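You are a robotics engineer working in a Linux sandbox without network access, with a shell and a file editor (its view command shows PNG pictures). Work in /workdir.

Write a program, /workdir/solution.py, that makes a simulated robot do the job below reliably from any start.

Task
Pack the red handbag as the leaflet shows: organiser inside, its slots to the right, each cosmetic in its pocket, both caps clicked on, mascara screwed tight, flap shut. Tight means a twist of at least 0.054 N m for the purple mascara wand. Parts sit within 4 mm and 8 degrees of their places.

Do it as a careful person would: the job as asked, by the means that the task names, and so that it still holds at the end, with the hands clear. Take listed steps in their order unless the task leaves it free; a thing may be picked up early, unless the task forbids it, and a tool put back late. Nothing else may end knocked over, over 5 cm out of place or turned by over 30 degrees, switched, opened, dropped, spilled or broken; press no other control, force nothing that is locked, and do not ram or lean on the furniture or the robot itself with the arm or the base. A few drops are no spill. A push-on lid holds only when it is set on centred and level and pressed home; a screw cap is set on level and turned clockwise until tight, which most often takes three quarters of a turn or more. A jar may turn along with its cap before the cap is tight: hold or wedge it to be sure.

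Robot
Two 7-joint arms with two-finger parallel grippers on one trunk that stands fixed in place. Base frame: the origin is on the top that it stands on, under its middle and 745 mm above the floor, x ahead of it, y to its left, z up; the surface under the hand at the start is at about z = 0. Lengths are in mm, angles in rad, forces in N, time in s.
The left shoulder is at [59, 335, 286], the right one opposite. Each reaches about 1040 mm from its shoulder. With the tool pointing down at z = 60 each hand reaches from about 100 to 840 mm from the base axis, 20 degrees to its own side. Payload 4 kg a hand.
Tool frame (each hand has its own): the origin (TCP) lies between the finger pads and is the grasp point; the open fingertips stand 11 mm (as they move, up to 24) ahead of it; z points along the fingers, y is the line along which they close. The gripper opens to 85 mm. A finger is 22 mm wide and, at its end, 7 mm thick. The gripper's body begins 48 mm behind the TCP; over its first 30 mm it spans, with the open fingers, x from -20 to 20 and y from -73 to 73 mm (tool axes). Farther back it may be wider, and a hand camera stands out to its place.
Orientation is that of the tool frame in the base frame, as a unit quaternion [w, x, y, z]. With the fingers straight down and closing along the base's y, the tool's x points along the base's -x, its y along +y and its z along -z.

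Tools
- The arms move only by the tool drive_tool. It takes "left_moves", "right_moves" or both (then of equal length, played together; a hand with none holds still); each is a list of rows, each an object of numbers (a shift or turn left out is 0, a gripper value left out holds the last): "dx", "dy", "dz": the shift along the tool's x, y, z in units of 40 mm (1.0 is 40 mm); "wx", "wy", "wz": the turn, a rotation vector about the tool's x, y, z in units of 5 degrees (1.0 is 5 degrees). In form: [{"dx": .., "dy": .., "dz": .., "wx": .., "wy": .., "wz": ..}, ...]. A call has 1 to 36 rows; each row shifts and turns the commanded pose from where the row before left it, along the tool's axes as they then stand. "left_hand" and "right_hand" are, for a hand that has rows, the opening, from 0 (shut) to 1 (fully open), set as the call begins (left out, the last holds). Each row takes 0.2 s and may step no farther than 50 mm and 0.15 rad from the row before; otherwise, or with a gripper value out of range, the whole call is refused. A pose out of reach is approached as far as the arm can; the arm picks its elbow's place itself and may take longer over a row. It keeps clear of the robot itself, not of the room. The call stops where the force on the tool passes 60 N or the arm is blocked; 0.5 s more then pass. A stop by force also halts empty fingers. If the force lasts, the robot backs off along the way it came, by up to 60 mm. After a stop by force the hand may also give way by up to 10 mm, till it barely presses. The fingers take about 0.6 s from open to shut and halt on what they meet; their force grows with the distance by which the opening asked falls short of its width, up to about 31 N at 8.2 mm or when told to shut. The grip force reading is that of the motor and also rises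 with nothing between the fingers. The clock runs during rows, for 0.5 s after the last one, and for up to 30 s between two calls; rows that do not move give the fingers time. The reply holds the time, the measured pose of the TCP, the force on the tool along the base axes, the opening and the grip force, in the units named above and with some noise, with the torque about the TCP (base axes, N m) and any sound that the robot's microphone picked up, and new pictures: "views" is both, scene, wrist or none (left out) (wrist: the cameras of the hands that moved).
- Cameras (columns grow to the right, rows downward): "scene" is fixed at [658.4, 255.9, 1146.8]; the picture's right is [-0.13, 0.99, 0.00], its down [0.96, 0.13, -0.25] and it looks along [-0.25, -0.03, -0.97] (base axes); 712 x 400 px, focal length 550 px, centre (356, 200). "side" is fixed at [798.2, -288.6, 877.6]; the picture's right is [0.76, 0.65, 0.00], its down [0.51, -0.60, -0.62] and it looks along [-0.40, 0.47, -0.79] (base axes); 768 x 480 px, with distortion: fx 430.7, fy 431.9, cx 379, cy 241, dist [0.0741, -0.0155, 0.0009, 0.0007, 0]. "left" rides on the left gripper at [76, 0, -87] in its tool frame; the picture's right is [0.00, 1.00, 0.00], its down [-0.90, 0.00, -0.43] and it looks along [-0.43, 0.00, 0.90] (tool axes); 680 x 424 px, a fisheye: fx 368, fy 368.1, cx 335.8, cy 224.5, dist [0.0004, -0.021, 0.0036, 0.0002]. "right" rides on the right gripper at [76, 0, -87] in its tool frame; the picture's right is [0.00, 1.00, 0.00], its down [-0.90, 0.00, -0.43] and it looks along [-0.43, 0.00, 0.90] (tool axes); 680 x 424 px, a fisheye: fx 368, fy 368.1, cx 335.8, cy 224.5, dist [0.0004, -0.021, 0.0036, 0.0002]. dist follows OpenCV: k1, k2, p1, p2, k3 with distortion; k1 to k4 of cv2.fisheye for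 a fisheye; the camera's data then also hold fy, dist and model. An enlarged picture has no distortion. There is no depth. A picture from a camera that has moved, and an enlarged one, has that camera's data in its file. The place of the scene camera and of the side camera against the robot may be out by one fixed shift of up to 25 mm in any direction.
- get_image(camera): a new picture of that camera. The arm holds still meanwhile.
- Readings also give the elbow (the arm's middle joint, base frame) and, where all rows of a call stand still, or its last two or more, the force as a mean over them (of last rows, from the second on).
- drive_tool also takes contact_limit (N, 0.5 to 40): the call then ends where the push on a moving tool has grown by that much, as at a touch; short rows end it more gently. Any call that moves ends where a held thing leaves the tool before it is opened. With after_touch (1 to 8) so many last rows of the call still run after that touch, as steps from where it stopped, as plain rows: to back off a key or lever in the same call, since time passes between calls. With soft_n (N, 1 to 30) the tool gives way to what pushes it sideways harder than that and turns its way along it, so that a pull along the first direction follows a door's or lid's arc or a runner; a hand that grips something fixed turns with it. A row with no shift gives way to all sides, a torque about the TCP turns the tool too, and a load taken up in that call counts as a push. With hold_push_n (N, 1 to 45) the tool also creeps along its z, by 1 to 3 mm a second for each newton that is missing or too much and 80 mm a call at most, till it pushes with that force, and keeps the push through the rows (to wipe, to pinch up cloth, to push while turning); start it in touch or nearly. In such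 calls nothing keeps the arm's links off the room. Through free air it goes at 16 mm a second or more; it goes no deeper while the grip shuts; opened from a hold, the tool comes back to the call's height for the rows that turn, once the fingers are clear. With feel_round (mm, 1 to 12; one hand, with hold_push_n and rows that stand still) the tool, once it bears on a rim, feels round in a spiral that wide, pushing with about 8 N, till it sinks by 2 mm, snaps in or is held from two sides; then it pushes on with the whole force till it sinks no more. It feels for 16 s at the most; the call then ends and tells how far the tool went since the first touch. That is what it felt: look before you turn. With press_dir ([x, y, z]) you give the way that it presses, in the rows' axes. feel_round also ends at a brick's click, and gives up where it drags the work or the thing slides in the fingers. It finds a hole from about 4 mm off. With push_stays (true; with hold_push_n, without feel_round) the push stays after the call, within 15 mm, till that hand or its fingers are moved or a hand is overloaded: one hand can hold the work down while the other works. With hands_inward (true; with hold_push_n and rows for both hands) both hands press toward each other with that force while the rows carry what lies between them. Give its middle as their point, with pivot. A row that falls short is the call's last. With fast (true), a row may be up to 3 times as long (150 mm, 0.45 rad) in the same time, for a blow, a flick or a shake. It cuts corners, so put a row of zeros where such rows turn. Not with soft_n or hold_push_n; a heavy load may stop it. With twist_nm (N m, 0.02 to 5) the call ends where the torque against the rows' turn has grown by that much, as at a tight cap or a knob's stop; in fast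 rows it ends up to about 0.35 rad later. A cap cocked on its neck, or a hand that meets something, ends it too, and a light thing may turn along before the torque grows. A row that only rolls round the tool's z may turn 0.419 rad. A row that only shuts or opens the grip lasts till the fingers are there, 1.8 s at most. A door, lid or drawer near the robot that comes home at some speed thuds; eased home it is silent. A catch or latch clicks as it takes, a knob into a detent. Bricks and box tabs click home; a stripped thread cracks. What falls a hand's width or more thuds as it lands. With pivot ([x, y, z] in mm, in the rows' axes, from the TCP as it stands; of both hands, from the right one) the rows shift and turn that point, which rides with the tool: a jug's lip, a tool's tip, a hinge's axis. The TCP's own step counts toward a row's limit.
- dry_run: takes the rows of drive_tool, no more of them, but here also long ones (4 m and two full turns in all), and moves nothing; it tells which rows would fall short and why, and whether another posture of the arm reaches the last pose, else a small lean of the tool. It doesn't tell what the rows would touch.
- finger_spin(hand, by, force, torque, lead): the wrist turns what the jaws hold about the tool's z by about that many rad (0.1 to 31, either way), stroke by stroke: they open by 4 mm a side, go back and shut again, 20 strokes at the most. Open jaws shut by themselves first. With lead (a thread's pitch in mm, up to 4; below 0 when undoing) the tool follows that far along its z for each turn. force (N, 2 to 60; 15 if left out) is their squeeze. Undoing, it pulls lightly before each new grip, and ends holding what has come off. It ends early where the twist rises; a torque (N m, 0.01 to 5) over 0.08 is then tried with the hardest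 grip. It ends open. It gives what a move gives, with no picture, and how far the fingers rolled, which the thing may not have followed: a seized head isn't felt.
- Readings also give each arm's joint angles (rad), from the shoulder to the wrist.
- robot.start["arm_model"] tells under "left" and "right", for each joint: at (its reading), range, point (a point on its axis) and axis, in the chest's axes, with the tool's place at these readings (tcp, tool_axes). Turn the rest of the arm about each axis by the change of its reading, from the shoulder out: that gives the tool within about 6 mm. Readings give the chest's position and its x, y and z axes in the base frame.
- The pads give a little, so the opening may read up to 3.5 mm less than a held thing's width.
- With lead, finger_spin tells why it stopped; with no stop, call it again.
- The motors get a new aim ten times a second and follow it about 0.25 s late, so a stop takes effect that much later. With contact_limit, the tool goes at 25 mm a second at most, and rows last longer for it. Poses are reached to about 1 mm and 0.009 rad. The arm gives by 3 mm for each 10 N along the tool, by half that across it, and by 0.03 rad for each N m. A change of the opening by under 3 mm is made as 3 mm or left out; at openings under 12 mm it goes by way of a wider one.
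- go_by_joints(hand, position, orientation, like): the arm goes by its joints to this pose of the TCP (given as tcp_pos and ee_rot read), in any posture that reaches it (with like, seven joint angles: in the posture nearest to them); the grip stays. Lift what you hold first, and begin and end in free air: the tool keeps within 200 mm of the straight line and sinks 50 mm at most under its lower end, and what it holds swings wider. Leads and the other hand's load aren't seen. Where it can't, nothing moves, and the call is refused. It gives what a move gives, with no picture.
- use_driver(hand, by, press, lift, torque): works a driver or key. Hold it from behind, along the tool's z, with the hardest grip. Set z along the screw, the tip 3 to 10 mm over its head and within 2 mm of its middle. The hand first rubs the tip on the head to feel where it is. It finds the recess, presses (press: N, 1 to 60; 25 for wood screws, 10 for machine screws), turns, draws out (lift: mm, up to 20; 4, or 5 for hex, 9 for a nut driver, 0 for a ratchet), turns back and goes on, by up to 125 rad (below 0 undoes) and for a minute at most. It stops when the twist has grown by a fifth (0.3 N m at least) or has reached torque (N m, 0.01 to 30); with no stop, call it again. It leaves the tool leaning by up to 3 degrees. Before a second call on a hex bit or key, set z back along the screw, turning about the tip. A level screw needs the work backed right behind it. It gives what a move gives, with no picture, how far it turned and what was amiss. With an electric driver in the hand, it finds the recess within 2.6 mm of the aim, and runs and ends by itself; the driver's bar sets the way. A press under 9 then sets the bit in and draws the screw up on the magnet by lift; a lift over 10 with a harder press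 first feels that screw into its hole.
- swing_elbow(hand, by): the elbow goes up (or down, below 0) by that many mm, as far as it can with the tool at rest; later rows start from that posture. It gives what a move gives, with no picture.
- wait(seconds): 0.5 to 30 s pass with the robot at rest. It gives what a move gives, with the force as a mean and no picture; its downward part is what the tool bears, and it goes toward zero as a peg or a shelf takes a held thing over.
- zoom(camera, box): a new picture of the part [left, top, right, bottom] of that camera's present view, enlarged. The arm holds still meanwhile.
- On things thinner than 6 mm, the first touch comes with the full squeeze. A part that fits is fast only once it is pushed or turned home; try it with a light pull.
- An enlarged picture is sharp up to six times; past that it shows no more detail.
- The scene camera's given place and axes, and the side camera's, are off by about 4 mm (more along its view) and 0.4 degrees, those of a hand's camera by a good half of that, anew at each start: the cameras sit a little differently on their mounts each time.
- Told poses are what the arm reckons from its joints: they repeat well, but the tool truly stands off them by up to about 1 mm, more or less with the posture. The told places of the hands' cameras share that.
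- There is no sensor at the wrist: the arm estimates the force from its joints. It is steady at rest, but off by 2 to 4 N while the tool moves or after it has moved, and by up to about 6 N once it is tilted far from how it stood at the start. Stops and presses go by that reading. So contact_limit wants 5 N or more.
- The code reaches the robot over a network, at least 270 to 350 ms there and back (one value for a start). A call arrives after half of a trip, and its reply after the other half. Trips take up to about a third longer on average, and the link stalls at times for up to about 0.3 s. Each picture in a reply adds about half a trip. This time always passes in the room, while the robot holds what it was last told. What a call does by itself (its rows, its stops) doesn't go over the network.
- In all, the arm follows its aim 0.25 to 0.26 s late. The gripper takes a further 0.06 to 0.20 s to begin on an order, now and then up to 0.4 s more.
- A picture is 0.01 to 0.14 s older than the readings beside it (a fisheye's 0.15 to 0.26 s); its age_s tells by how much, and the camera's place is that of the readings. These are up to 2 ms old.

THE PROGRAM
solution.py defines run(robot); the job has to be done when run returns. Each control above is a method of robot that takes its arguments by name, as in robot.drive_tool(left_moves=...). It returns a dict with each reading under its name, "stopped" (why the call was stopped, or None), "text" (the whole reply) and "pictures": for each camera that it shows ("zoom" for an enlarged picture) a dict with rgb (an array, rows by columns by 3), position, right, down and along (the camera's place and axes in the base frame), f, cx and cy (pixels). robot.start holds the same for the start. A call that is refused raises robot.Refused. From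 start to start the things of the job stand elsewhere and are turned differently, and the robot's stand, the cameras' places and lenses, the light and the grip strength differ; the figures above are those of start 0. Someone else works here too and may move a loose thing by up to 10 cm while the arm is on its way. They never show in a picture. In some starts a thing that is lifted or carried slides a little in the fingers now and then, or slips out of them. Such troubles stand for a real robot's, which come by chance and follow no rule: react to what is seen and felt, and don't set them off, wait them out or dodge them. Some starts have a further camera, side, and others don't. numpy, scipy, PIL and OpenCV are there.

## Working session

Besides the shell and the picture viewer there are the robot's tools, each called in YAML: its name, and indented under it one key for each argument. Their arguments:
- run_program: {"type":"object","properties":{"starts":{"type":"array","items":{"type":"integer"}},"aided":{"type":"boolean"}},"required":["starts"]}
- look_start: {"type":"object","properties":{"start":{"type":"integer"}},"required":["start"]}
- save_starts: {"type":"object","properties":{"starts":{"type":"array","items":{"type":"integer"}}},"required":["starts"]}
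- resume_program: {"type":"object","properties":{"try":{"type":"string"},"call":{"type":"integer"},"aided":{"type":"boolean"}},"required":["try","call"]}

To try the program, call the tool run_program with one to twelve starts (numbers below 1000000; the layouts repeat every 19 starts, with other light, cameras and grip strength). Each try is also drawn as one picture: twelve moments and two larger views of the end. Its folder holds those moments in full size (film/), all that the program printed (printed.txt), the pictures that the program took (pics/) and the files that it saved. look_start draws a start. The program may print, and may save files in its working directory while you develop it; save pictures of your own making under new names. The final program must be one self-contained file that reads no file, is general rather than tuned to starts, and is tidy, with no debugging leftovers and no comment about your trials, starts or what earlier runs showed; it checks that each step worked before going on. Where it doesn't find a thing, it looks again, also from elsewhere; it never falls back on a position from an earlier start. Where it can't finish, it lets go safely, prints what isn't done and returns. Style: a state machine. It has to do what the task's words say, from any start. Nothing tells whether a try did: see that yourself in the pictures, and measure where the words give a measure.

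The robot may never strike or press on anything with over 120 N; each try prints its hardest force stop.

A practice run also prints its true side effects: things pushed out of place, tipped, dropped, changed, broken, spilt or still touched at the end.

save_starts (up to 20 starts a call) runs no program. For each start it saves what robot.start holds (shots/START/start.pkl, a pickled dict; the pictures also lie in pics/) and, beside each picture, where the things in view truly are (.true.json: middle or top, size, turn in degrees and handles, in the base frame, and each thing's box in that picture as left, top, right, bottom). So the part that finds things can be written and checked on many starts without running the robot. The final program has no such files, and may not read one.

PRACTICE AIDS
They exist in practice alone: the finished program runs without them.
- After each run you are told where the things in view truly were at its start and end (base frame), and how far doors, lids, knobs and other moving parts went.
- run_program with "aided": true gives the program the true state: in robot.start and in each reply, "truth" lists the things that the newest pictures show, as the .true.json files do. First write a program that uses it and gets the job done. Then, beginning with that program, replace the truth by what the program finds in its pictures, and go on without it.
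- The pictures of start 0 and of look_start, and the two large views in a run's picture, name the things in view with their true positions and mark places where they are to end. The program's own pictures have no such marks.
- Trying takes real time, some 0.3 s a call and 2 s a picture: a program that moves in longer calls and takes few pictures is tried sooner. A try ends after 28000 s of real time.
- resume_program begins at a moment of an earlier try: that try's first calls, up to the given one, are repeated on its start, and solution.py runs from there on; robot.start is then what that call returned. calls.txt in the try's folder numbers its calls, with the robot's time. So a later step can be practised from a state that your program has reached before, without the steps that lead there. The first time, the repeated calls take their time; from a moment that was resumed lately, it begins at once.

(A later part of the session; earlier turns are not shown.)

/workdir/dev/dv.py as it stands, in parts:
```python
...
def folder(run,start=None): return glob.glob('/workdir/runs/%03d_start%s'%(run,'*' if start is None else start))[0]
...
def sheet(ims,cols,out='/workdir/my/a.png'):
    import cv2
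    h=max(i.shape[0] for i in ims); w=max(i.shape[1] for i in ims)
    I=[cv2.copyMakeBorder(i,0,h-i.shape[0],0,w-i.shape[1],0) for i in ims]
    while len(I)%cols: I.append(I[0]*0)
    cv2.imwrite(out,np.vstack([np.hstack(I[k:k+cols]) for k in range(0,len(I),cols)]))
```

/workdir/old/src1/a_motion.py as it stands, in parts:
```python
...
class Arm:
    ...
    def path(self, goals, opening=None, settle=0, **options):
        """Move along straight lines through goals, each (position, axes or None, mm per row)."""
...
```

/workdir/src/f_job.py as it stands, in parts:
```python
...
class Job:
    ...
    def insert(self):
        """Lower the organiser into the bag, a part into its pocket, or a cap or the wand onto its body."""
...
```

View /workdir/runs/027_start17/film.png

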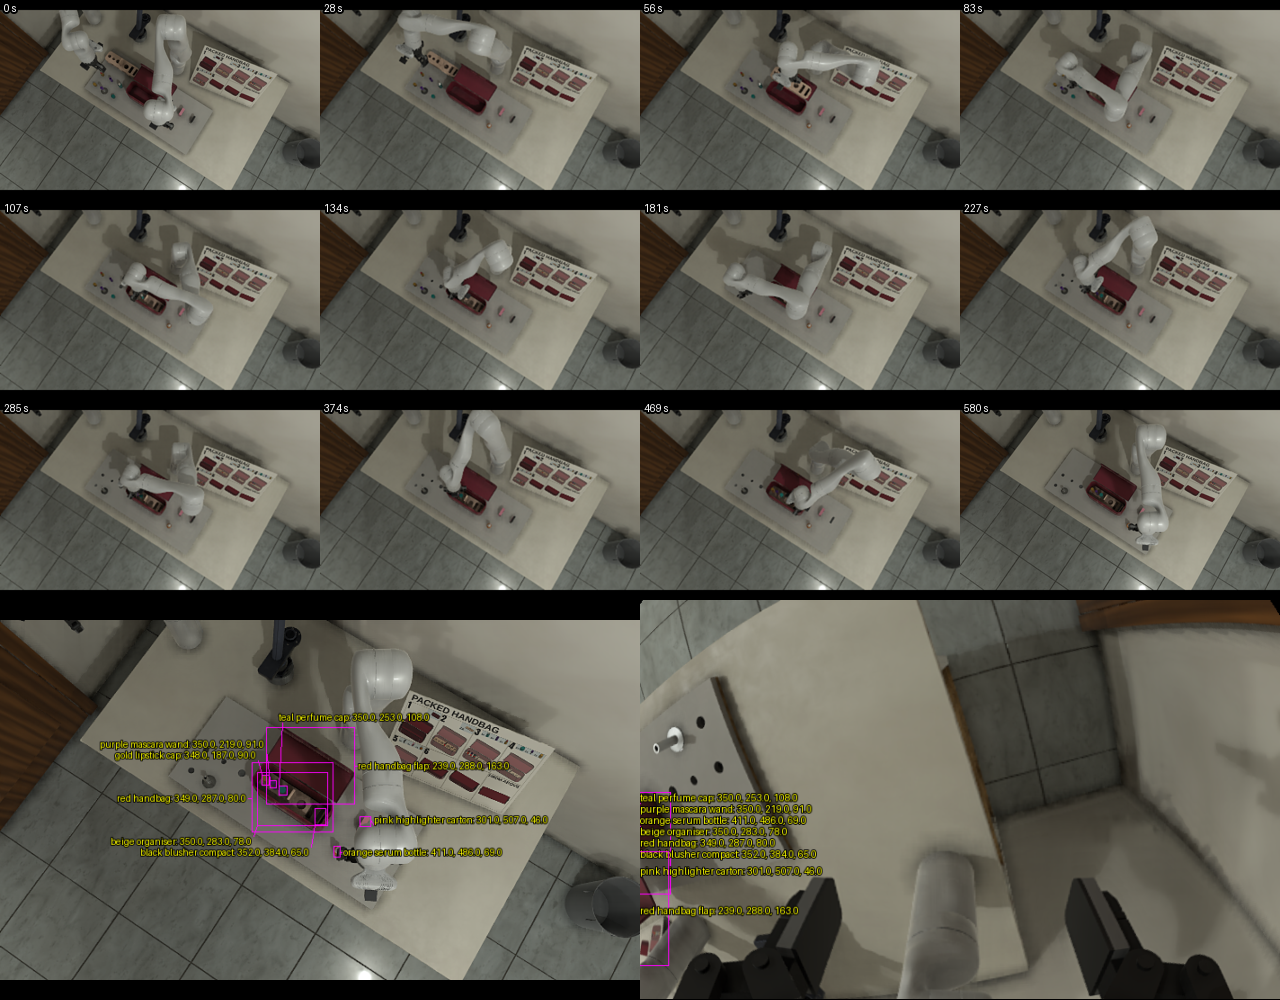

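```bash
cd /workdir/runs/027_start17 && sed -n '231,520p' log.txt | sed 's/stopped in row.*force on the tool changed.*t \([0-9.]*\)$/TOUCH t \1/' | cut -c1-200 | grep -v "borne_out organiser" | head -260
```

```text
 #124 drive l 3  [351.1, 191.7, 179.0] F [-0.5, 0.7, 0.4] op 18.9   t 229.1
 #125 shot 28 left 
    hold lipstick cap shift [ 0.4 -0.3  0.1] turn [-0.   0.2  0. ] share 0.74 agree 0.44 [351.  191.5 146.9] TRUE [352.0, 191.0, 147.0] 120.0 t2 ov036 (0.1s)
    refit organiser [351.4 288.1  78. ] 0.2 share 0.49 moved [0.1 0.3 0. ] TRUE [353.0, 288.0, 78.0] 90.0 t0 ov037 (0.0s)
 #126 drive l 2  [352.3, 192.6, 168.1] F [-1.0, 0.6, 1.9] op 18.9   t 231.0
 #127 drive l 2  [351.2, 192.1, 162.6] F [0.3, -0.7, 0.8] op 18.9   t 232.2
 #128 drive l 16 {'contact_limit': 6.0} [351.5, 191.2, 123.5] F [0.1, 1.4, 1.4] op 18.9 TOUCH t 236.2
 #129 drive l 1 {'left_hand': 0.28} [351.5, 191.2, 123.4] F [0.3, 1.5, 0.1] op 23.9   t 237.4
 #130 drive l 4  [351.3, 191.1, 174.9] F [-0.9, 0.6, -1.6] op 23.9   t 239.0
== PRESS lipstick cap call 130 t 239.0
 #131 drive l 2  [352.3, 192.0, 174.6] F [-1.1, 0.6, -1.5] op 23.9   t 240.3
 #132 drive l 1 {'left_hand': 0.0} [352.3, 192.1, 174.6] F [-1.0, 0.6, -1.5] op 0.0   t 241.7
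 #133 drive l 4 {'left_hand': 0.0} [351.9, 192.3, 145.0] F [0.6, -0.3, 1.5] op 0.0   t 243.5
 #134 drive l 8 {'contact_limit': 6.0} [352.0, 192.3, 135.2] F [0.4, -0.5, 2.7] op 0.0 TOUCH t 246.0
 #135 drive l 6 {'hold_push_n': 18.0} [353.7, 192.1, 133.6] F [-0.8, 1.7, 18.7] op 0.0  heard: snap t 248.0
 #136 drive l 3  [352.1, 192.2, 134.5] F [0.8, 0.4, 1.5] op 0.0   t 249.4
 #137 drive l 1 {'left_hand': 0.07} [351.9, 192.3, 134.6] F [0.2, 0.7, 3.6] op 6.7   t 255.3
 #138 drive l 5  [351.6, 192.4, 173.8] F [0.0, -0.3, -2.8] op 6.1   t 257.1
== CHECK lipstick cap call 138 t 257.1
 #139 drive l 2 {'left_hand': 1.0} [351.6, 191.6, 215.4] F [0.6, -1.1, -1.3] op 85.3   t 258.4
 #140 shot 29 left 
    refit organiser [351.4 288.   78. ] 0.4 share 0.45 moved [-0.  -0.1  0. ] TRUE [353.0, 288.0, 78.0] 90.0 t0 ov038 (0.0s)
    borne_out lipstick cap 0.47 (0.0s)
== CHOOSE lipstick cap call 140 t 258.4
== GRASP mascara wand call 140 t 258.4
    plan mascara wand left cost 0.00 direct True tcp [440.  27. 121.] psi -91 axis [ 0.  0. -1.] open 30 out 1 landing None (0.1s)
 #141 drive l 23 {'left_hand': 0.35} [440.9, 26.3, 191.1] F [-0.9, 1.7, 0.1] op 30.0   t 264.6
 #142 shot 30 left 
    refit mascara wand [439.2  26.3  69.5] -0.5 share 0.82 moved [-0.8 -0.5  0. ] TRUE [440.0, 26.0, 70.0] 89.0 t0 ov039 (0.0s)
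    borne_out mascara wand 0.87 (0.0s)
 #143 drive l 4  [439.6, 26.7, 151.1] F [-0.2, 0.6, 1.3] op 30.0   t 266.8
 #144 drive l 9 {'contact_limit': 6.0} [439.2, 26.7, 120.7] F [-0.6, -1.9, 1.2] op 30.0   t 269.4
 #145 drive l 1 {'left_hand': 0.0} [439.3, 26.7, 121.0] F [-0.4, -1.9, 1.5] op 16.0   t 270.6
 #146 drive l 8  [439.2, 26.1, 242.9] F [-0.4, 1.0, -0.4] op 16.0   t 273.0
== INSERT mascara wand call 146 t 273.0
 #147 drive l 6  [352.0, 224.8, 242.6] F [-0.7, 0.4, -0.8] op 16.0   t 275.1
 #148 shot 31 left 
    hold mascara wand shift [0.  0.4 0.1] turn [-0.3 -0.1  0. ] share 0.79 agree 0.75 [351.3 224.2 191. ] TRUE [352.0, 224.0, 191.0] 90.0 t1 ov040 (0.3s)
    refit organiser [351.8 286.4  78. ] 0.3 share 0.55 moved [ 0.4 -1.6  0. ] TRUE [353.0, 288.0, 78.0] 90.0 t0 ov041 (0.0s)
 #149 drive l 3  [352.2, 222.8, 210.5] F [0.4, 0.6, -0.2] op 16.0   t 277.4
 #150 shot 32 left 
    hold mascara wand shift [-0.4 -0.1  0.1] turn [ 0.  -0.1 -0. ] share 0.81 agree 0.71 [352.2 222.4 158.8] TRUE [353.0, 222.0, 159.0] 90.0 t0 ov042 (0.3s)
    refit organiser [351.6 287.3  78. ] 0.3 share 0.38 moved [-0.2  0.9  0. ] TRUE [353.0, 288.0, 78.0] 90.0 t0 ov043 (0.0s)
 #151 drive l 3  [352.3, 222.4, 199.4] F [-0.6, 0.8, 0.7] op 16.0   t 279.6
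 #152 drive l 2  [352.3, 223.5, 194.0] F [1.3, 0.9, 1.8] op 16.0   t 280.8
 #153 drive l 20 {'contact_limit': 6.0} [353.0, 222.9, 146.8] F [0.9, 0.9, 1.1] op 16.0 TOUCH t 285.4
 #154 drive l 1 {'left_hand': 0.24} [353.0, 223.0, 146.7] F [1.1, 0.1, -0.3] op 20.8   t 286.9
 #155 drive l 3  [352.8, 222.8, 174.8] F [-0.1, 0.6, -2.7] op 20.8   t 288.3
== SCREW mascara wand call 155 t 288.3
 #156 drive l 2 {'left_hand': 0.28} [351.8, 222.1, 174.7] F [-0.6, 0.6, -1.4] op 23.5   t 289.6
 #157 drive l 9  [352.0, 222.1, 175.0] F [0.6, 0.8, 0.0] op 23.5   t 292.4
 #158 drive l 3  [352.2, 223.0, 148.9] F [-0.4, -0.3, -0.2] op 23.5   t 293.8
 #159 drive l 2  [352.1, 223.0, 146.8] F [-1.5, -0.8, 0.3] op 23.5   t 295.0
 #160 drive l 1 {'left_hand': 0.0} [352.2, 223.0, 147.0] F [-1.4, -0.8, 0.5] op 16.0   t 296.2
 #161 drive l 6 {'hold_push_n': 8.0} [352.9, 222.0, 146.6] F [-2.0, 0.7, 8.0] op 16.0   t 298.2
 #162 drive l 15 {'hold_push_n': 8.0} [353.3, 221.9, 145.4] F [-0.9, 0.1, 8.1] op 16.0   t 306.1
 #163 drive l 3  [352.6, 222.7, 145.5] F [-0.5, 0.2, 0.5] op 16.0   t 307.5
 #164 drive l 1 {'left_hand': 0.28} [352.6, 222.6, 145.5] F [-0.5, 0.1, 0.4] op 24.8   t 308.8
 #165 drive l 2  [351.8, 222.3, 150.1] F [0.5, 0.4, -1.0] op 24.8   t 310.1
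 #166 drive l 17  [351.6, 222.5, 150.4] F [0.1, 1.1, -0.1] op 24.8   t 315.0
 #167 drive l 2  [351.5, 222.8, 148.4] F [-0.6, 1.1, -0.1] op 24.8   t 316.3
 #168 drive l 2  [352.5, 221.7, 147.4] F [0.1, 0.5, 0.8] op 24.8   t 317.5
 #169 drive l 1 {'left_hand': 0.0} [352.4, 221.8, 147.4] F [0.0, 0.5, 1.0] op 16.0   t 318.7
 #170 drive l 6 {'hold_push_n': 8.0} [353.1, 221.6, 147.3] F [-0.9, 0.6, 9.4] op 16.0   t 320.7
 #171 drive l 15 {'hold_push_n': 8.0} [353.5, 221.7, 145.2] F [-1.1, 1.0, 7.3] op 16.0   t 328.6
 #172 drive l 3  [353.5, 221.7, 145.5] F [-1.2, 0.4, 0.7] op 16.0   t 330.0
 #173 drive l 1 {'left_hand': 0.28} [352.6, 221.4, 144.5] F [-0.1, 0.4, 0.9] op 23.5   t 331.3
 #174 drive l 2  [352.2, 223.1, 150.9] F [0.3, -0.6, -2.0] op 23.5   t 332.5
 #175 drive l 17  [352.4, 222.8, 150.1] F [0.5, 0.5, 1.1] op 23.5   t 337.9
 #176 drive l 2  [352.2, 223.0, 148.9] F [0.8, 0.4, 1.1] op 23.5   t 339.1
 #177 drive l 2  [351.5, 221.9, 147.3] F [1.4, 0.3, 1.0] op 23.5   t 340.4
 #178 drive l 1 {'left_hand': 0.0} [351.5, 221.9, 147.3] F [1.4, 0.3, 1.1] op 16.0   t 341.8
 #179 drive l 6 {'hold_push_n': 8.0} [352.2, 222.5, 147.0] F [0.5, 0.1, 8.0] op 15.5   t 343.8
 #180 drive l 15 {'hold_push_n': 8.0} [353.1, 221.6, 145.2] F [-0.1, 0.6, 7.2] op 15.5   t 351.7
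 #181 drive l 3  [351.9, 221.8, 145.5] F [1.4, 0.1, -0.1] op 15.5   t 353.2
 #182 drive l 1 {'left_hand': 0.28} [351.9, 221.8, 145.4] F [1.4, -0.1, -0.4] op 23.5   t 354.4
 #183 drive l 2  [352.5, 222.6, 149.7] F [0.1, -0.2, -1.9] op 23.5   t 355.6
 #184 drive l 16  [352.8, 222.6, 149.7] F [-1.1, -0.6, -0.6] op 23.5   t 360.6
 #185 drive l 2  [351.3, 222.4, 148.7] F [0.3, -1.3, -0.8] op 23.5   t 361.9
 #186 drive l 2  [352.4, 222.8, 146.9] F [-0.9, -1.0, -0.1] op 23.5   t 363.1
 #187 drive l 1 {'left_hand': 0.0} [352.4, 222.7, 147.0] F [-1.0, -1.1, 0.0] op 15.5   t 364.5
 #188 drive l 6 {'hold_push_n': 8.0} [352.9, 222.8, 146.6] F [-1.4, -0.2, 7.8] op 15.5   t 366.6
 #189 drive l 15 {'hold_push_n': 8.0} [353.1, 222.1, 145.0] F [0.5, 0.2, 7.2] op 15.5   t 374.5
 #190 drive l 3  [351.5, 222.3, 145.3] F [0.5, 1.4, -1.0] op 15.5   t 375.9
 #191 drive l 1 {'left_hand': 0.28} [351.5, 222.3, 145.3] F [0.1, 1.4, -1.1] op 23.5   t 377.5
 #192 drive l 2  [352.8, 222.9, 149.1] F [-0.3, -0.6, -1.4] op 23.5   t 378.8
 #193 drive l 15  [353.2, 222.1, 149.3] F [-0.6, -0.2, 0.2] op 23.5   t 383.6
 #194 drive l 2  [352.1, 223.0, 149.2] F [0.5, -0.6, 0.1] op 23.5   t 384.8
 #195 drive l 2  [352.0, 223.0, 147.2] F [0.7, 0.0, 0.9] op 23.5   t 386.1
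 #196 drive l 1 {'left_hand': 0.0} [352.0, 223.0, 147.3] F [0.7, 0.1, 0.9] op 16.0   t 387.3
 #197 drive l 6 {'hold_push_n': 8.0} [352.5, 222.9, 147.0] F [0.2, 0.4, 8.8] op 16.0   t 389.4
 #198 drive l 15 {'hold_push_n': 8.0} [352.2, 222.3, 146.3] F [0.5, -0.4, 6.7] op 16.0   t 397.3
 #199 drive l 3  [352.2, 222.3, 146.6] F [0.6, -0.4, 0.4] op 16.0   t 398.7
 #200 drive l 1 {'left_hand': 0.28} [352.1, 222.3, 146.5] F [0.9, -0.4, -0.9] op 23.5   t 399.9
 #201 drive l 2  [352.0, 222.4, 149.8] F [0.8, 1.1, -1.7] op 23.5   t 401.2
 #202 drive l 3  [352.2, 222.5, 169.9] F [-0.2, 0.2, -1.8] op 23.5   t 402.6
 #203 drive l 1 {'left_hand': 0.0} [352.1, 222.6, 169.7] F [-0.3, 0.3, -1.8] op 0.0   t 404.1
 #204 drive l 16  [351.8, 222.0, 169.9] F [-0.1, 1.8, -0.6] op 0.0   t 409.0
 #205 drive l 2 {'left_hand': 0.0} [352.1, 223.4, 165.4] F [-0.3, -0.2, 0.5] op 0.0   t 410.2
 #206 drive l 8 {'contact_limit': 6.0} [352.3, 222.3, 155.9] F [-0.5, -0.1, 2.3] op 0.0 TOUCH t 412.6
 #207 drive l 6 {'hold_push_n': 26.0} [354.3, 222.9, 155.1] F [-3.6, -0.2, 27.3] op 0.0   t 414.6
 #208 drive l 15 {'hold_push_n': 26.0} [355.7, 220.7, 154.6] F [0.1, -0.6, 25.4] op 0.0   t 422.5
 #209 drive l 3  [354.0, 221.9, 155.2] F [2.0, 0.2, 6.7] op 0.0   t 424.0
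 #210 drive l 3  [350.6, 222.6, 167.3] F [0.0, 0.4, -0.8] op 0.0   t 425.4
== CHECK mascara wand call 210 t 425.4
 #211 drive l 8 {'left_hand': 1.0} [351.9, 222.4, 215.2] F [-0.6, -0.2, -0.8] op 85.3   t 427.8
 #212 shot 33 left 
    refit organiser [352.5 286.7  78. ] 0.3 share 0.63 moved [0.7 0.3 0. ] TRUE [354.0, 286.0, 78.0] 90.0 t0 ov044 (0.0s)
    borne_out mascara wand 0.52 (0.0s)
== CENTRE mascara wand call 212 t 427.8
 #213 drive l 14 {'left_hand': 1.0} [312.5, 288.2, 249.5] F [0.9, -0.9, -0.8] op 85.3   t 432.1
 #214 shot 34 left 
    refit handbag [297.8 288.2 120.6] -0.7 share 0.54 moved [0.7 0.5 0. ] TRUE [349.0, 287.0, 80.0] 89.0 t0 ov045 (0.0s)
    borne_out handbag 0.87 (0.0s)
    refit organiser [352.3 286.3  78. ] 0.1 share 0.68 moved [-0.2 -0.3  0. ] TRUE [354.0, 286.0, 78.0] 90.0 t0 ov046 (0.0s)
 #215 drive l 3 {'left_hand': 0.2} [352.6, 286.4, 168.6] F [-0.6, -0.1, 0.5] op 16.8   t 434.2
 #216 drive l 10 {'contact_limit': 6.0} [351.8, 286.1, 145.3] F [0.3, -0.2, 0.7] op 16.8   t 437.0
 #217 drive l 1 {'left_hand': 0.0} [351.9, 286.0, 145.5] F [-0.5, 0.3, 2.0] op 8.0   t 438.4
 #218 drive l 6  [347.7, 287.1, 145.4] F [-0.1, -0.2, 0.5] op 8.0   t 440.6
 #219 drive l 1 {'left_hand': 0.18} [347.5, 287.1, 145.3] F [-0.7, 0.1, 0.2] op 14.5   t 441.8
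 #220 drive l 2  [348.0, 287.1, 161.5] F [-1.0, 0.1, -0.6] op 14.5   t 443.0
 #221 drive l 4 {'left_hand': 1.0} [312.3, 288.8, 249.8] F [-0.1, 0.3, -1.2] op 85.3   t 444.7
 #222 shot 35 left 
    refit handbag [297.8 288.1 120.6] -0.7 share 0.54 moved [ 0.  -0.1  0. ] TRUE [349.0, 287.0, 80.0] 89.0 t0 ov047 (0.0s)
    borne_out handbag 0.85 (0.0s)
    refit organiser [348.3 287.1  78. ] -0.4 share 0.73 moved [ 0.5 -0.5  0. ] TRUE [349.0, 287.0, 78.0] 89.0 t0 ov048 (0.0s)
== CHOOSE mascara wand call 222 t 444.7
== GRASP blusher compact call 222 t 444.7
    plan blusher compact left cost 0.19 direct True tcp [300. 583.  78.] psi -91 axis [ 0.  0. -1.] open 58 out 1 landing None (0.2s)
 #223 drive l 14 {'left_hand': 0.68} [301.4, 583.2, 161.3] F [0.1, -1.7, -0.6] op 58.4   t 449.1
 #224 drive l 2  [300.6, 583.1, 148.3] F [-0.6, 0.4, 1.8] op 58.4   t 450.3
 #225 shot 36 left 
    refit blusher compact [300.6 587.   40. ] -0.8 share 0.46 moved [ 0.2 -1.1  0. ] TRUE [302.0, 587.0, 40.0] 89.0 t0 ov049 (0.0s)
    borne_out blusher compact 0.68 (0.0s)
 #226 drive l 3  [300.4, 581.2, 108.5] F [-0.2, 0.9, -0.4] op 58.4   t 452.3
 #227 drive l 9 {'contact_limit': 6.0} [300.5, 581.8, 77.9] F [0.0, 0.8, 1.4] op 58.4   t 454.9
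 #228 drive l 1 {'left_hand': 0.0} [300.8, 582.5, 77.9] F [1.2, 0.6, 0.0] op 44.1   t 456.7
 #229 drive l 9  [300.7, 580.9, 218.5] F [-1.1, 0.5, -1.3] op 44.1   t 459.3
== INSERT blusher compact call 229 t 459.3
 #230 drive l 6  [348.7, 383.3, 217.5] F [0.9, 1.3, -0.8] op 44.1   t 461.4
 #231 shot 37 left 
    hold blusher compact shift [-3.7  0.6  0.4] turn [-0.  -3.4  0. ] share 0.63 agree 0.19 [347.5 389.7 179.2] TRUE [349.0, 388.0, 180.0] 89.0 t0 ov050 (0.2s)
    refit organiser [348.3 288.   78. ] -0.6 share 0.76 moved [-0.   0.8  0. ] TRUE [349.0, 287.0, 78.0] 89.0 t0 ov051 (0.0s)
 #232 drive l 5  [350.6, 384.6, 151.7] F [-0.4, -0.5, -0.5] op 44.1   t 463.9
 #233 shot 38 left 
    hold blusher compact shift [0.3 0.2 0.4] turn [-0.1  0.2  0.1] share 0.69 agree 0.09 [349.7 388.5 112.7] TRUE [351.0, 387.0, 114.0] 90.0 t3 ov052 (0.2s)
    refit organiser [348.1 287.5  78. ] -0.6 share 0.67 moved [-0.2 -0.4  0. ] TRUE [349.0, 287.0, 78.0] 89.0 t0 ov053 (0.0s)
 #234 drive l 2  [349.7, 385.2, 142.3] F [1.2, -0.3, 1.0] op 44.1   t 465.9
 #235 drive l 2  [350.3, 384.4, 134.8] F [0.6, -0.3, 0.1] op 44.1   t 467.1
 #236 drive l 7 {'contact_limit': 6.0} [351.1, 384.9, 130.0] F [0.7, 0.3, -2.0] op 44.1 TOUCH t 468.6
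!! TROUBLE the blusher compact does not go in
== RECOVER blusher compact call 236 t 468.6
 #237 drive l 7  [350.1, 384.6, 219.5] F [0.9, -0.7, -2.6] op 44.1   t 470.9
 #238 drive l 14  [316.0, 329.0, 374.2] F [1.3, 0.3, -1.6] op 44.1   t 474.6
 #239 shot 39 left 
    search handbag -> handbag [298.4 289.1 120.6] -0.6 0.77 TRUE [349.0, 287.0, 80.0] 89.0 t0 (0.9s)
    refit organiser [349.  286.4  78. ] -0.6 share 0.78 moved [ 0.3 -2.3  0. ] TRUE [350.0, 286.0, 78.0] 89.0 t0 ov054 (0.0s)
== INSERT blusher compact call 239 t 474.6
 #240 drive l 14  [351.5, 382.7, 218.8] F [0.1, -0.7, 0.9] op 44.1   t 479.6
 #241 shot 40 left 
    hold blusher compact shift [-0.4  0.1  0.2] turn [ 0.2  0.1 -0.1] share 0.70 agree 0.16 [350.4 387.2 179.6] TRUE [352.0, 385.0, 181.0] 89.0 t3 ov055 (0.2s)
    refit organiser [348.6 286.6  78. ] -0.6 share 0.77 moved [-0.4  0.2  0. ] TRUE [350.0, 286.0, 78.0] 89.0 t0 ov056 (0.0s)
 #242 drive l 5  [350.4, 382.5, 152.7] F [0.4, 1.4, -0.1] op 44.1   t 482.2
 #243 shot 41 left 
    hold blusher compact shift [ 0.2 -0.4  0.2] turn [0.2 0.2 0.2] share 0.66 agree 0.09 [349.6 386.8 113.3] TRUE [351.0, 385.0, 115.0] 89.0 t3 ov057 (0.2s)
    refit organiser [348.6 286.3  78. ] -0.6 share 0.63 moved [ 0.  -0.2  0. ] TRUE [350.0, 286.0, 78.0] 89.0 t0 ov058 (0.0s)
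 #244 drive l 3  [351.5, 383.2, 142.8] F [-0.6, -1.0, 0.2] op 44.1   t 484.4
 #245 drive l 2  [350.5, 382.8, 135.3] F [1.0, -1.5, 2.2] op 44.1   t 485.6
 #246 drive l 7 {'contact_limit': 6.0} [351.2, 383.0, 131.0] F [0.8, 0.5, 1.1] op 44.1 TOUCH t 487.2
!! TROUBLE the blusher compact does not go in
== RECOVER blusher compact call 246 t 487.2
 #247 drive l 7  [351.5, 383.0, 219.3] F [-0.9, 0.9, -1.8] op 44.1   t 489.5
 #248 drive l 14  [317.2, 330.0, 374.8] F [-0.1, -0.2, -1.2] op 44.1   t 493.2
 #249 shot 42 left 
    search handbag -> handbag [298.3 289.  120.6] -0.6 0.76 TRUE [349.0, 287.0, 80.0] 89.0 t0 (0.8s)
    refit organiser [348.6 286.3  78. ] -0.7 share 0.73 moved [0.1 0.  0. ] TRUE [350.0, 286.0, 78.0] 89.0 t0 ov059 (0.0s)
== INSERT blusher compact call 249 t 493.2
 #250 drive l 14  [350.2, 383.1, 218.2] F [0.5, -0.8, 0.2] op 44.1   t 498.2
 #251 shot 43 left 
    hold blusher compact shift [-0.3  0.5  0.4] turn [0.  0.1 0. ] share 0.64 agree 0.20 [348.3 387.8 178.4] TRUE [350.0, 386.0, 180.0] 90.0 t3 ov060 (0.2s)
    refit organiser [348.5 286.3  78. ] -0.7 share 0.69 moved [-0.1  0.   0. ] TRUE [350.0, 286.0, 78.0] 89.0 t0 ov061 (0.0s)
 #252 drive l 5  [351.4, 382.1, 153.2] F [1.4, 1.1, 0.1] op 44.1   t 500.7
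 #253 shot 44 left 
    hold blusher compact shift [ 0.  -0.5 -0.3] turn [0.1 0.1 0.1] share 0.72 agree 0.07 [350.3 387.  113.7] TRUE [352.0, 385.0, 115.0] 90.0 t3 ov062 (0.2s)
    refit organiser [348.6 286.5  78. ] -0.6 share 0.55 moved [0.1 0.2 0. ] TRUE [350.0, 286.0, 78.0] 89.0 t0 ov063 (0.0s)
 #254 drive l 3  [350.9, 382.4, 143.0] F [1.2, 0.1, 0.0] op 44.1   t 502.9
 #255 drive l 2  [350.4, 383.4, 135.2] F [-0.2, -1.4, -0.3] op 44.1   t 504.1
 #256 drive l 7 {'contact_limit': 6.0} [351.3, 382.3, 119.9] F [0.3, -0.8, 2.4] op 44.1 TOUCH t 506.5
 #257 drive l 1 {'left_hand': 0.57} [350.8, 382.4, 120.3] F [-1.3, -1.4, 2.3] op 47.7   t 507.7
 #258 drive l 4  [351.2, 382.0, 174.0] F [-0.8, -0.2, -0.9] op 49.1   t 509.4
== CHECK blusher compact call 258 t 509.4
 #259 drive l 2 {'left_hand': 1.0} [349.8, 387.6, 215.6] F [-0.2, -1.6, -1.0] op 85.3   t 510.6
 #260 shot 45 left 
    refit organiser [349.5 284.8  78. ] -0.6 share 0.48 moved [ 0.9 -1.7  0. ] TRUE [350.0, 283.0, 78.0] 89.0 t0 ov064 (0.0s)
    borne_out blusher compact 0.20 (0.0s)
!! TROUBLE the blusher compact is not in its place
== RECOVER blusher compact call 260 t 510.6
 #261 drive l 14 {'left_hand': 1.0} [316.2, 329.2, 374.0] F [-0.2, 0.1, -1.9] op 85.3   t 514.9
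 #262 shot 46 left 
    search handbag -> handbag [298.9 289.  120.6] -0.6 0.81 TRUE [349.0, 287.0, 80.0] 89.0 t0 (0.4s)
    refit organiser [349.7 284.2  78. ] -1.0 share 0.43 moved [-0.4 -0.5  0. ] TRUE [350.0, 283.0, 78.0] 89.0 t0 ov065 (0.0s)
== FIND blusher compact call 262 t 514.9
 #263 drive l 3 {'left_hand': 1.0} [303.9, 378.4, 335.1] F [0.9, -0.5, -0.6] op 85.3   t 517.3
 #264 shot 47 left 
    search blusher compact -> blusher compact [350.3 385.3  65. ] -0.9 0.73 TRUE [352.0, 384.0, 65.0] 89.0 t0 (0.8s)
== CHECK blusher compact call 264 t 517.3
 #265 drive l 16 {'left_hand': 1.0} [352.0, 385.2, 214.0] F [1.0, -0.4, 0.1] op 85.3   t 522.7
 #266 shot 48 left 
    refit organiser [349.2 284.6  78. ] -0.7 share 0.51 moved [-0.5  0.4  0. ] TRUE [350.0, 283.0, 78.0] 89.0 t0 ov066 (0.1s)
    borne_out blusher compact 0.22 (0.0s)
!! TROUBLE the blusher compact is not in its place
== RECOVER blusher compact call 266 t 522.7
 #267 drive l 14 {'left_hand': 1.0} [317.1, 329.6, 374.6] F [-0.7, 0.1, -1.4] op 85.3   t 527.0
 #268 shot 49 left 
    search handbag -> handbag [298.6 289.1 120.6] -0.7 0.82 TRUE [349.0, 287.0, 80.0] 89.0 t0 (0.5s)
    refit organiser [349.3 284.5  78. ] -1.0 share 0.44 moved [ 0.4 -0.2  0. ] TRUE [350.0, 283.0, 78.0] 89.0 t0 ov067 (0.0s)
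== FIND blusher compact call 268 t 527.0
 #269 drive l 3 {'left_hand': 1.0} [303.8, 377.4, 334.3] F [0.3, -0.3, -0.1] op 85.3   t 529.5
 #270 shot 50 left 
    search blusher compact -> blusher compact [351.1 385.5  65. ] -1.0 0.73 TRUE [352.0, 384.0, 65.0] 89.0 t0 (0.9s)
== CHECK blusher compact call 270 t 529.5
 #271 drive l 16 {'left_hand': 1.0} [351.3, 386.0, 215.2] F [-0.1, 0.2, 0.9] op 85.3   t 534.9
 #272 shot 51 left 
    refit organiser [349.8 284.5  78. ] -0.6 share 0.48 moved [0.5 0.  0. ] TRUE [350.0, 283.0, 78.0] 89.0 t0 ov068 (0.0s)
    borne_out blusher compact 0.20 (0.0s)
!! TROUBLE the blusher compact is not in its place
== RECOVER blusher compact call 272 t 534.9
 #273 drive l 14 {'left_hand': 1.0} [317.4, 329.2, 374.4] F [-1.7, -0.1, 0.3] op 85.3   t 539.2
 #274 shot 52 left 
    search handbag -> handbag [299.  289.2 120.6] -0.7 0.83 TRUE [349.0, 287.0, 80.0] 89.0 t0 (0.4s)
    refit organiser [349.9 284.2  78. ] -1.0 share 0.44 moved [-0.3 -0.3  0. ] TRUE [350.0, 283.0, 78.0] 89.0 t0 ov069 (0.0s)
== FIND blusher compact call 274 t 539.2
 #275 drive l 3 {'left_hand': 1.0} [304.1, 377.4, 334.3] F [1.0, 0.5, 0.8] op 85.3   t 541.7
 #276 shot 53 left 
    search blusher compact -> blusher compact [351.6 386.2  65. ] -1.5 0.72 TRUE [352.0, 384.0, 65.0] 89.0 t0 (0.7s)
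== CHECK blusher compact call 276 t 541.7
 #277 drive l 16 {'left_hand': 1.0} [351.2, 385.6, 214.9] F [0.5, 2.3, -0.4] op 85.3   t 547.1
 #278 shot 54 left 
    refit organiser [349.6 284.7  78. ] -0.7 share 0.53 moved [-0.3  0.4  0. ] TRUE [350.0, 283.0, 78.0] 89.0 t0 ov070 (0.0s)
    borne_out blusher compact 0.24 (0.0s)
!! TROUBLE the blusher compact is not in its place
== RECOVER blusher compact call 278 t 547.1
 #279 drive l 14 {'left_hand': 1.0} [318.2, 329.0, 374.3] F [-0.4, 0.5, -0.3] op 85.3   t 551.4
 #280 shot 55 left 
    search handbag -> handbag [298.5 289.5 120.6] -0.9 0.82 TRUE [349.0, 287.0, 80.0] 89.0 t0 (0.4s)
    refit organiser [349.4 284.4  78. ] -1.2 share 0.49 moved [ 0.4 -0.5  0. ] TRUE [350.0, 283.0, 78.0] 89.0 t0 ov071 (0.0s)
== FIND blusher compact call 280 t 551.4
 #281 drive l 3 {'left_hand': 1.0} [304.5, 378.0, 334.2] F [0.5, 0.7, 0.5] op 85.3   t 553.8
 #282 shot 56 left 
    search blusher compact -> blusher compact [351.5 384.6  65. ] -1.4 0.67 TRUE [352.0, 384.0, 65.0] 89.0 t0 (0.8s)
== CHECK blusher compact call 282 t 553.8
 #283 drive l 16 {'left_hand': 1.0} [352.3, 385.0, 215.2] F [-0.3, 0.3, 0.1] op 85.3   t 559.2
 #284 shot 57 left 
    refit organiser [349.2 284.5  78. ] -0.7 share 0.52 moved [-0.2  0.1  0. ] TRUE [350.0, 283.0, 78.0] 89.0 t0 ov072 (0.0s)
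    borne_out blusher compact 0.27 (0.0s)
!! TROUBLE the blusher compact is not in its place
== RECOVER blusher compact call 284 t 559.2
 #285 drive l 14 {'left_hand': 1.0} [316.3, 329.8, 374.1] F [1.1, -0.1, -1.4] op 85.3   t 563.4
 #286 shot 58 left 
    search handbag -> handbag [298.7 289.2 120.6] -0.7 0.82 TRUE [349.0, 287.0, 80.0] 89.0 t0 (0.4s)
```

```bash
cd /workdir && cat > /tmp/sh.py <<'E'
import sys,cv2; sys.path.insert(0,'/workdir/dev')
from dv import *
a=sys.argv[1].split(':'); d=folder(int(a[0]),a[1] if len(a)>1 else None)
ims=[cv2.imread(d+'/ov%03d.jpg'%int(i)) for i in sys.argv[3:]]
c=int(sys.argv[2]); w=1500//c
sheet([cv2.resize(i,None,fx=min(w/i.shape[1],700/i.shape[0]),fy=min(w/i.shape[1],700/i.shape[0]),interpolation=cv2.INTER_AREA) for i in ims],c)
E
python3 /tmp/sh.py 27 2 49 50 52 64
```

```text
(no output)
```

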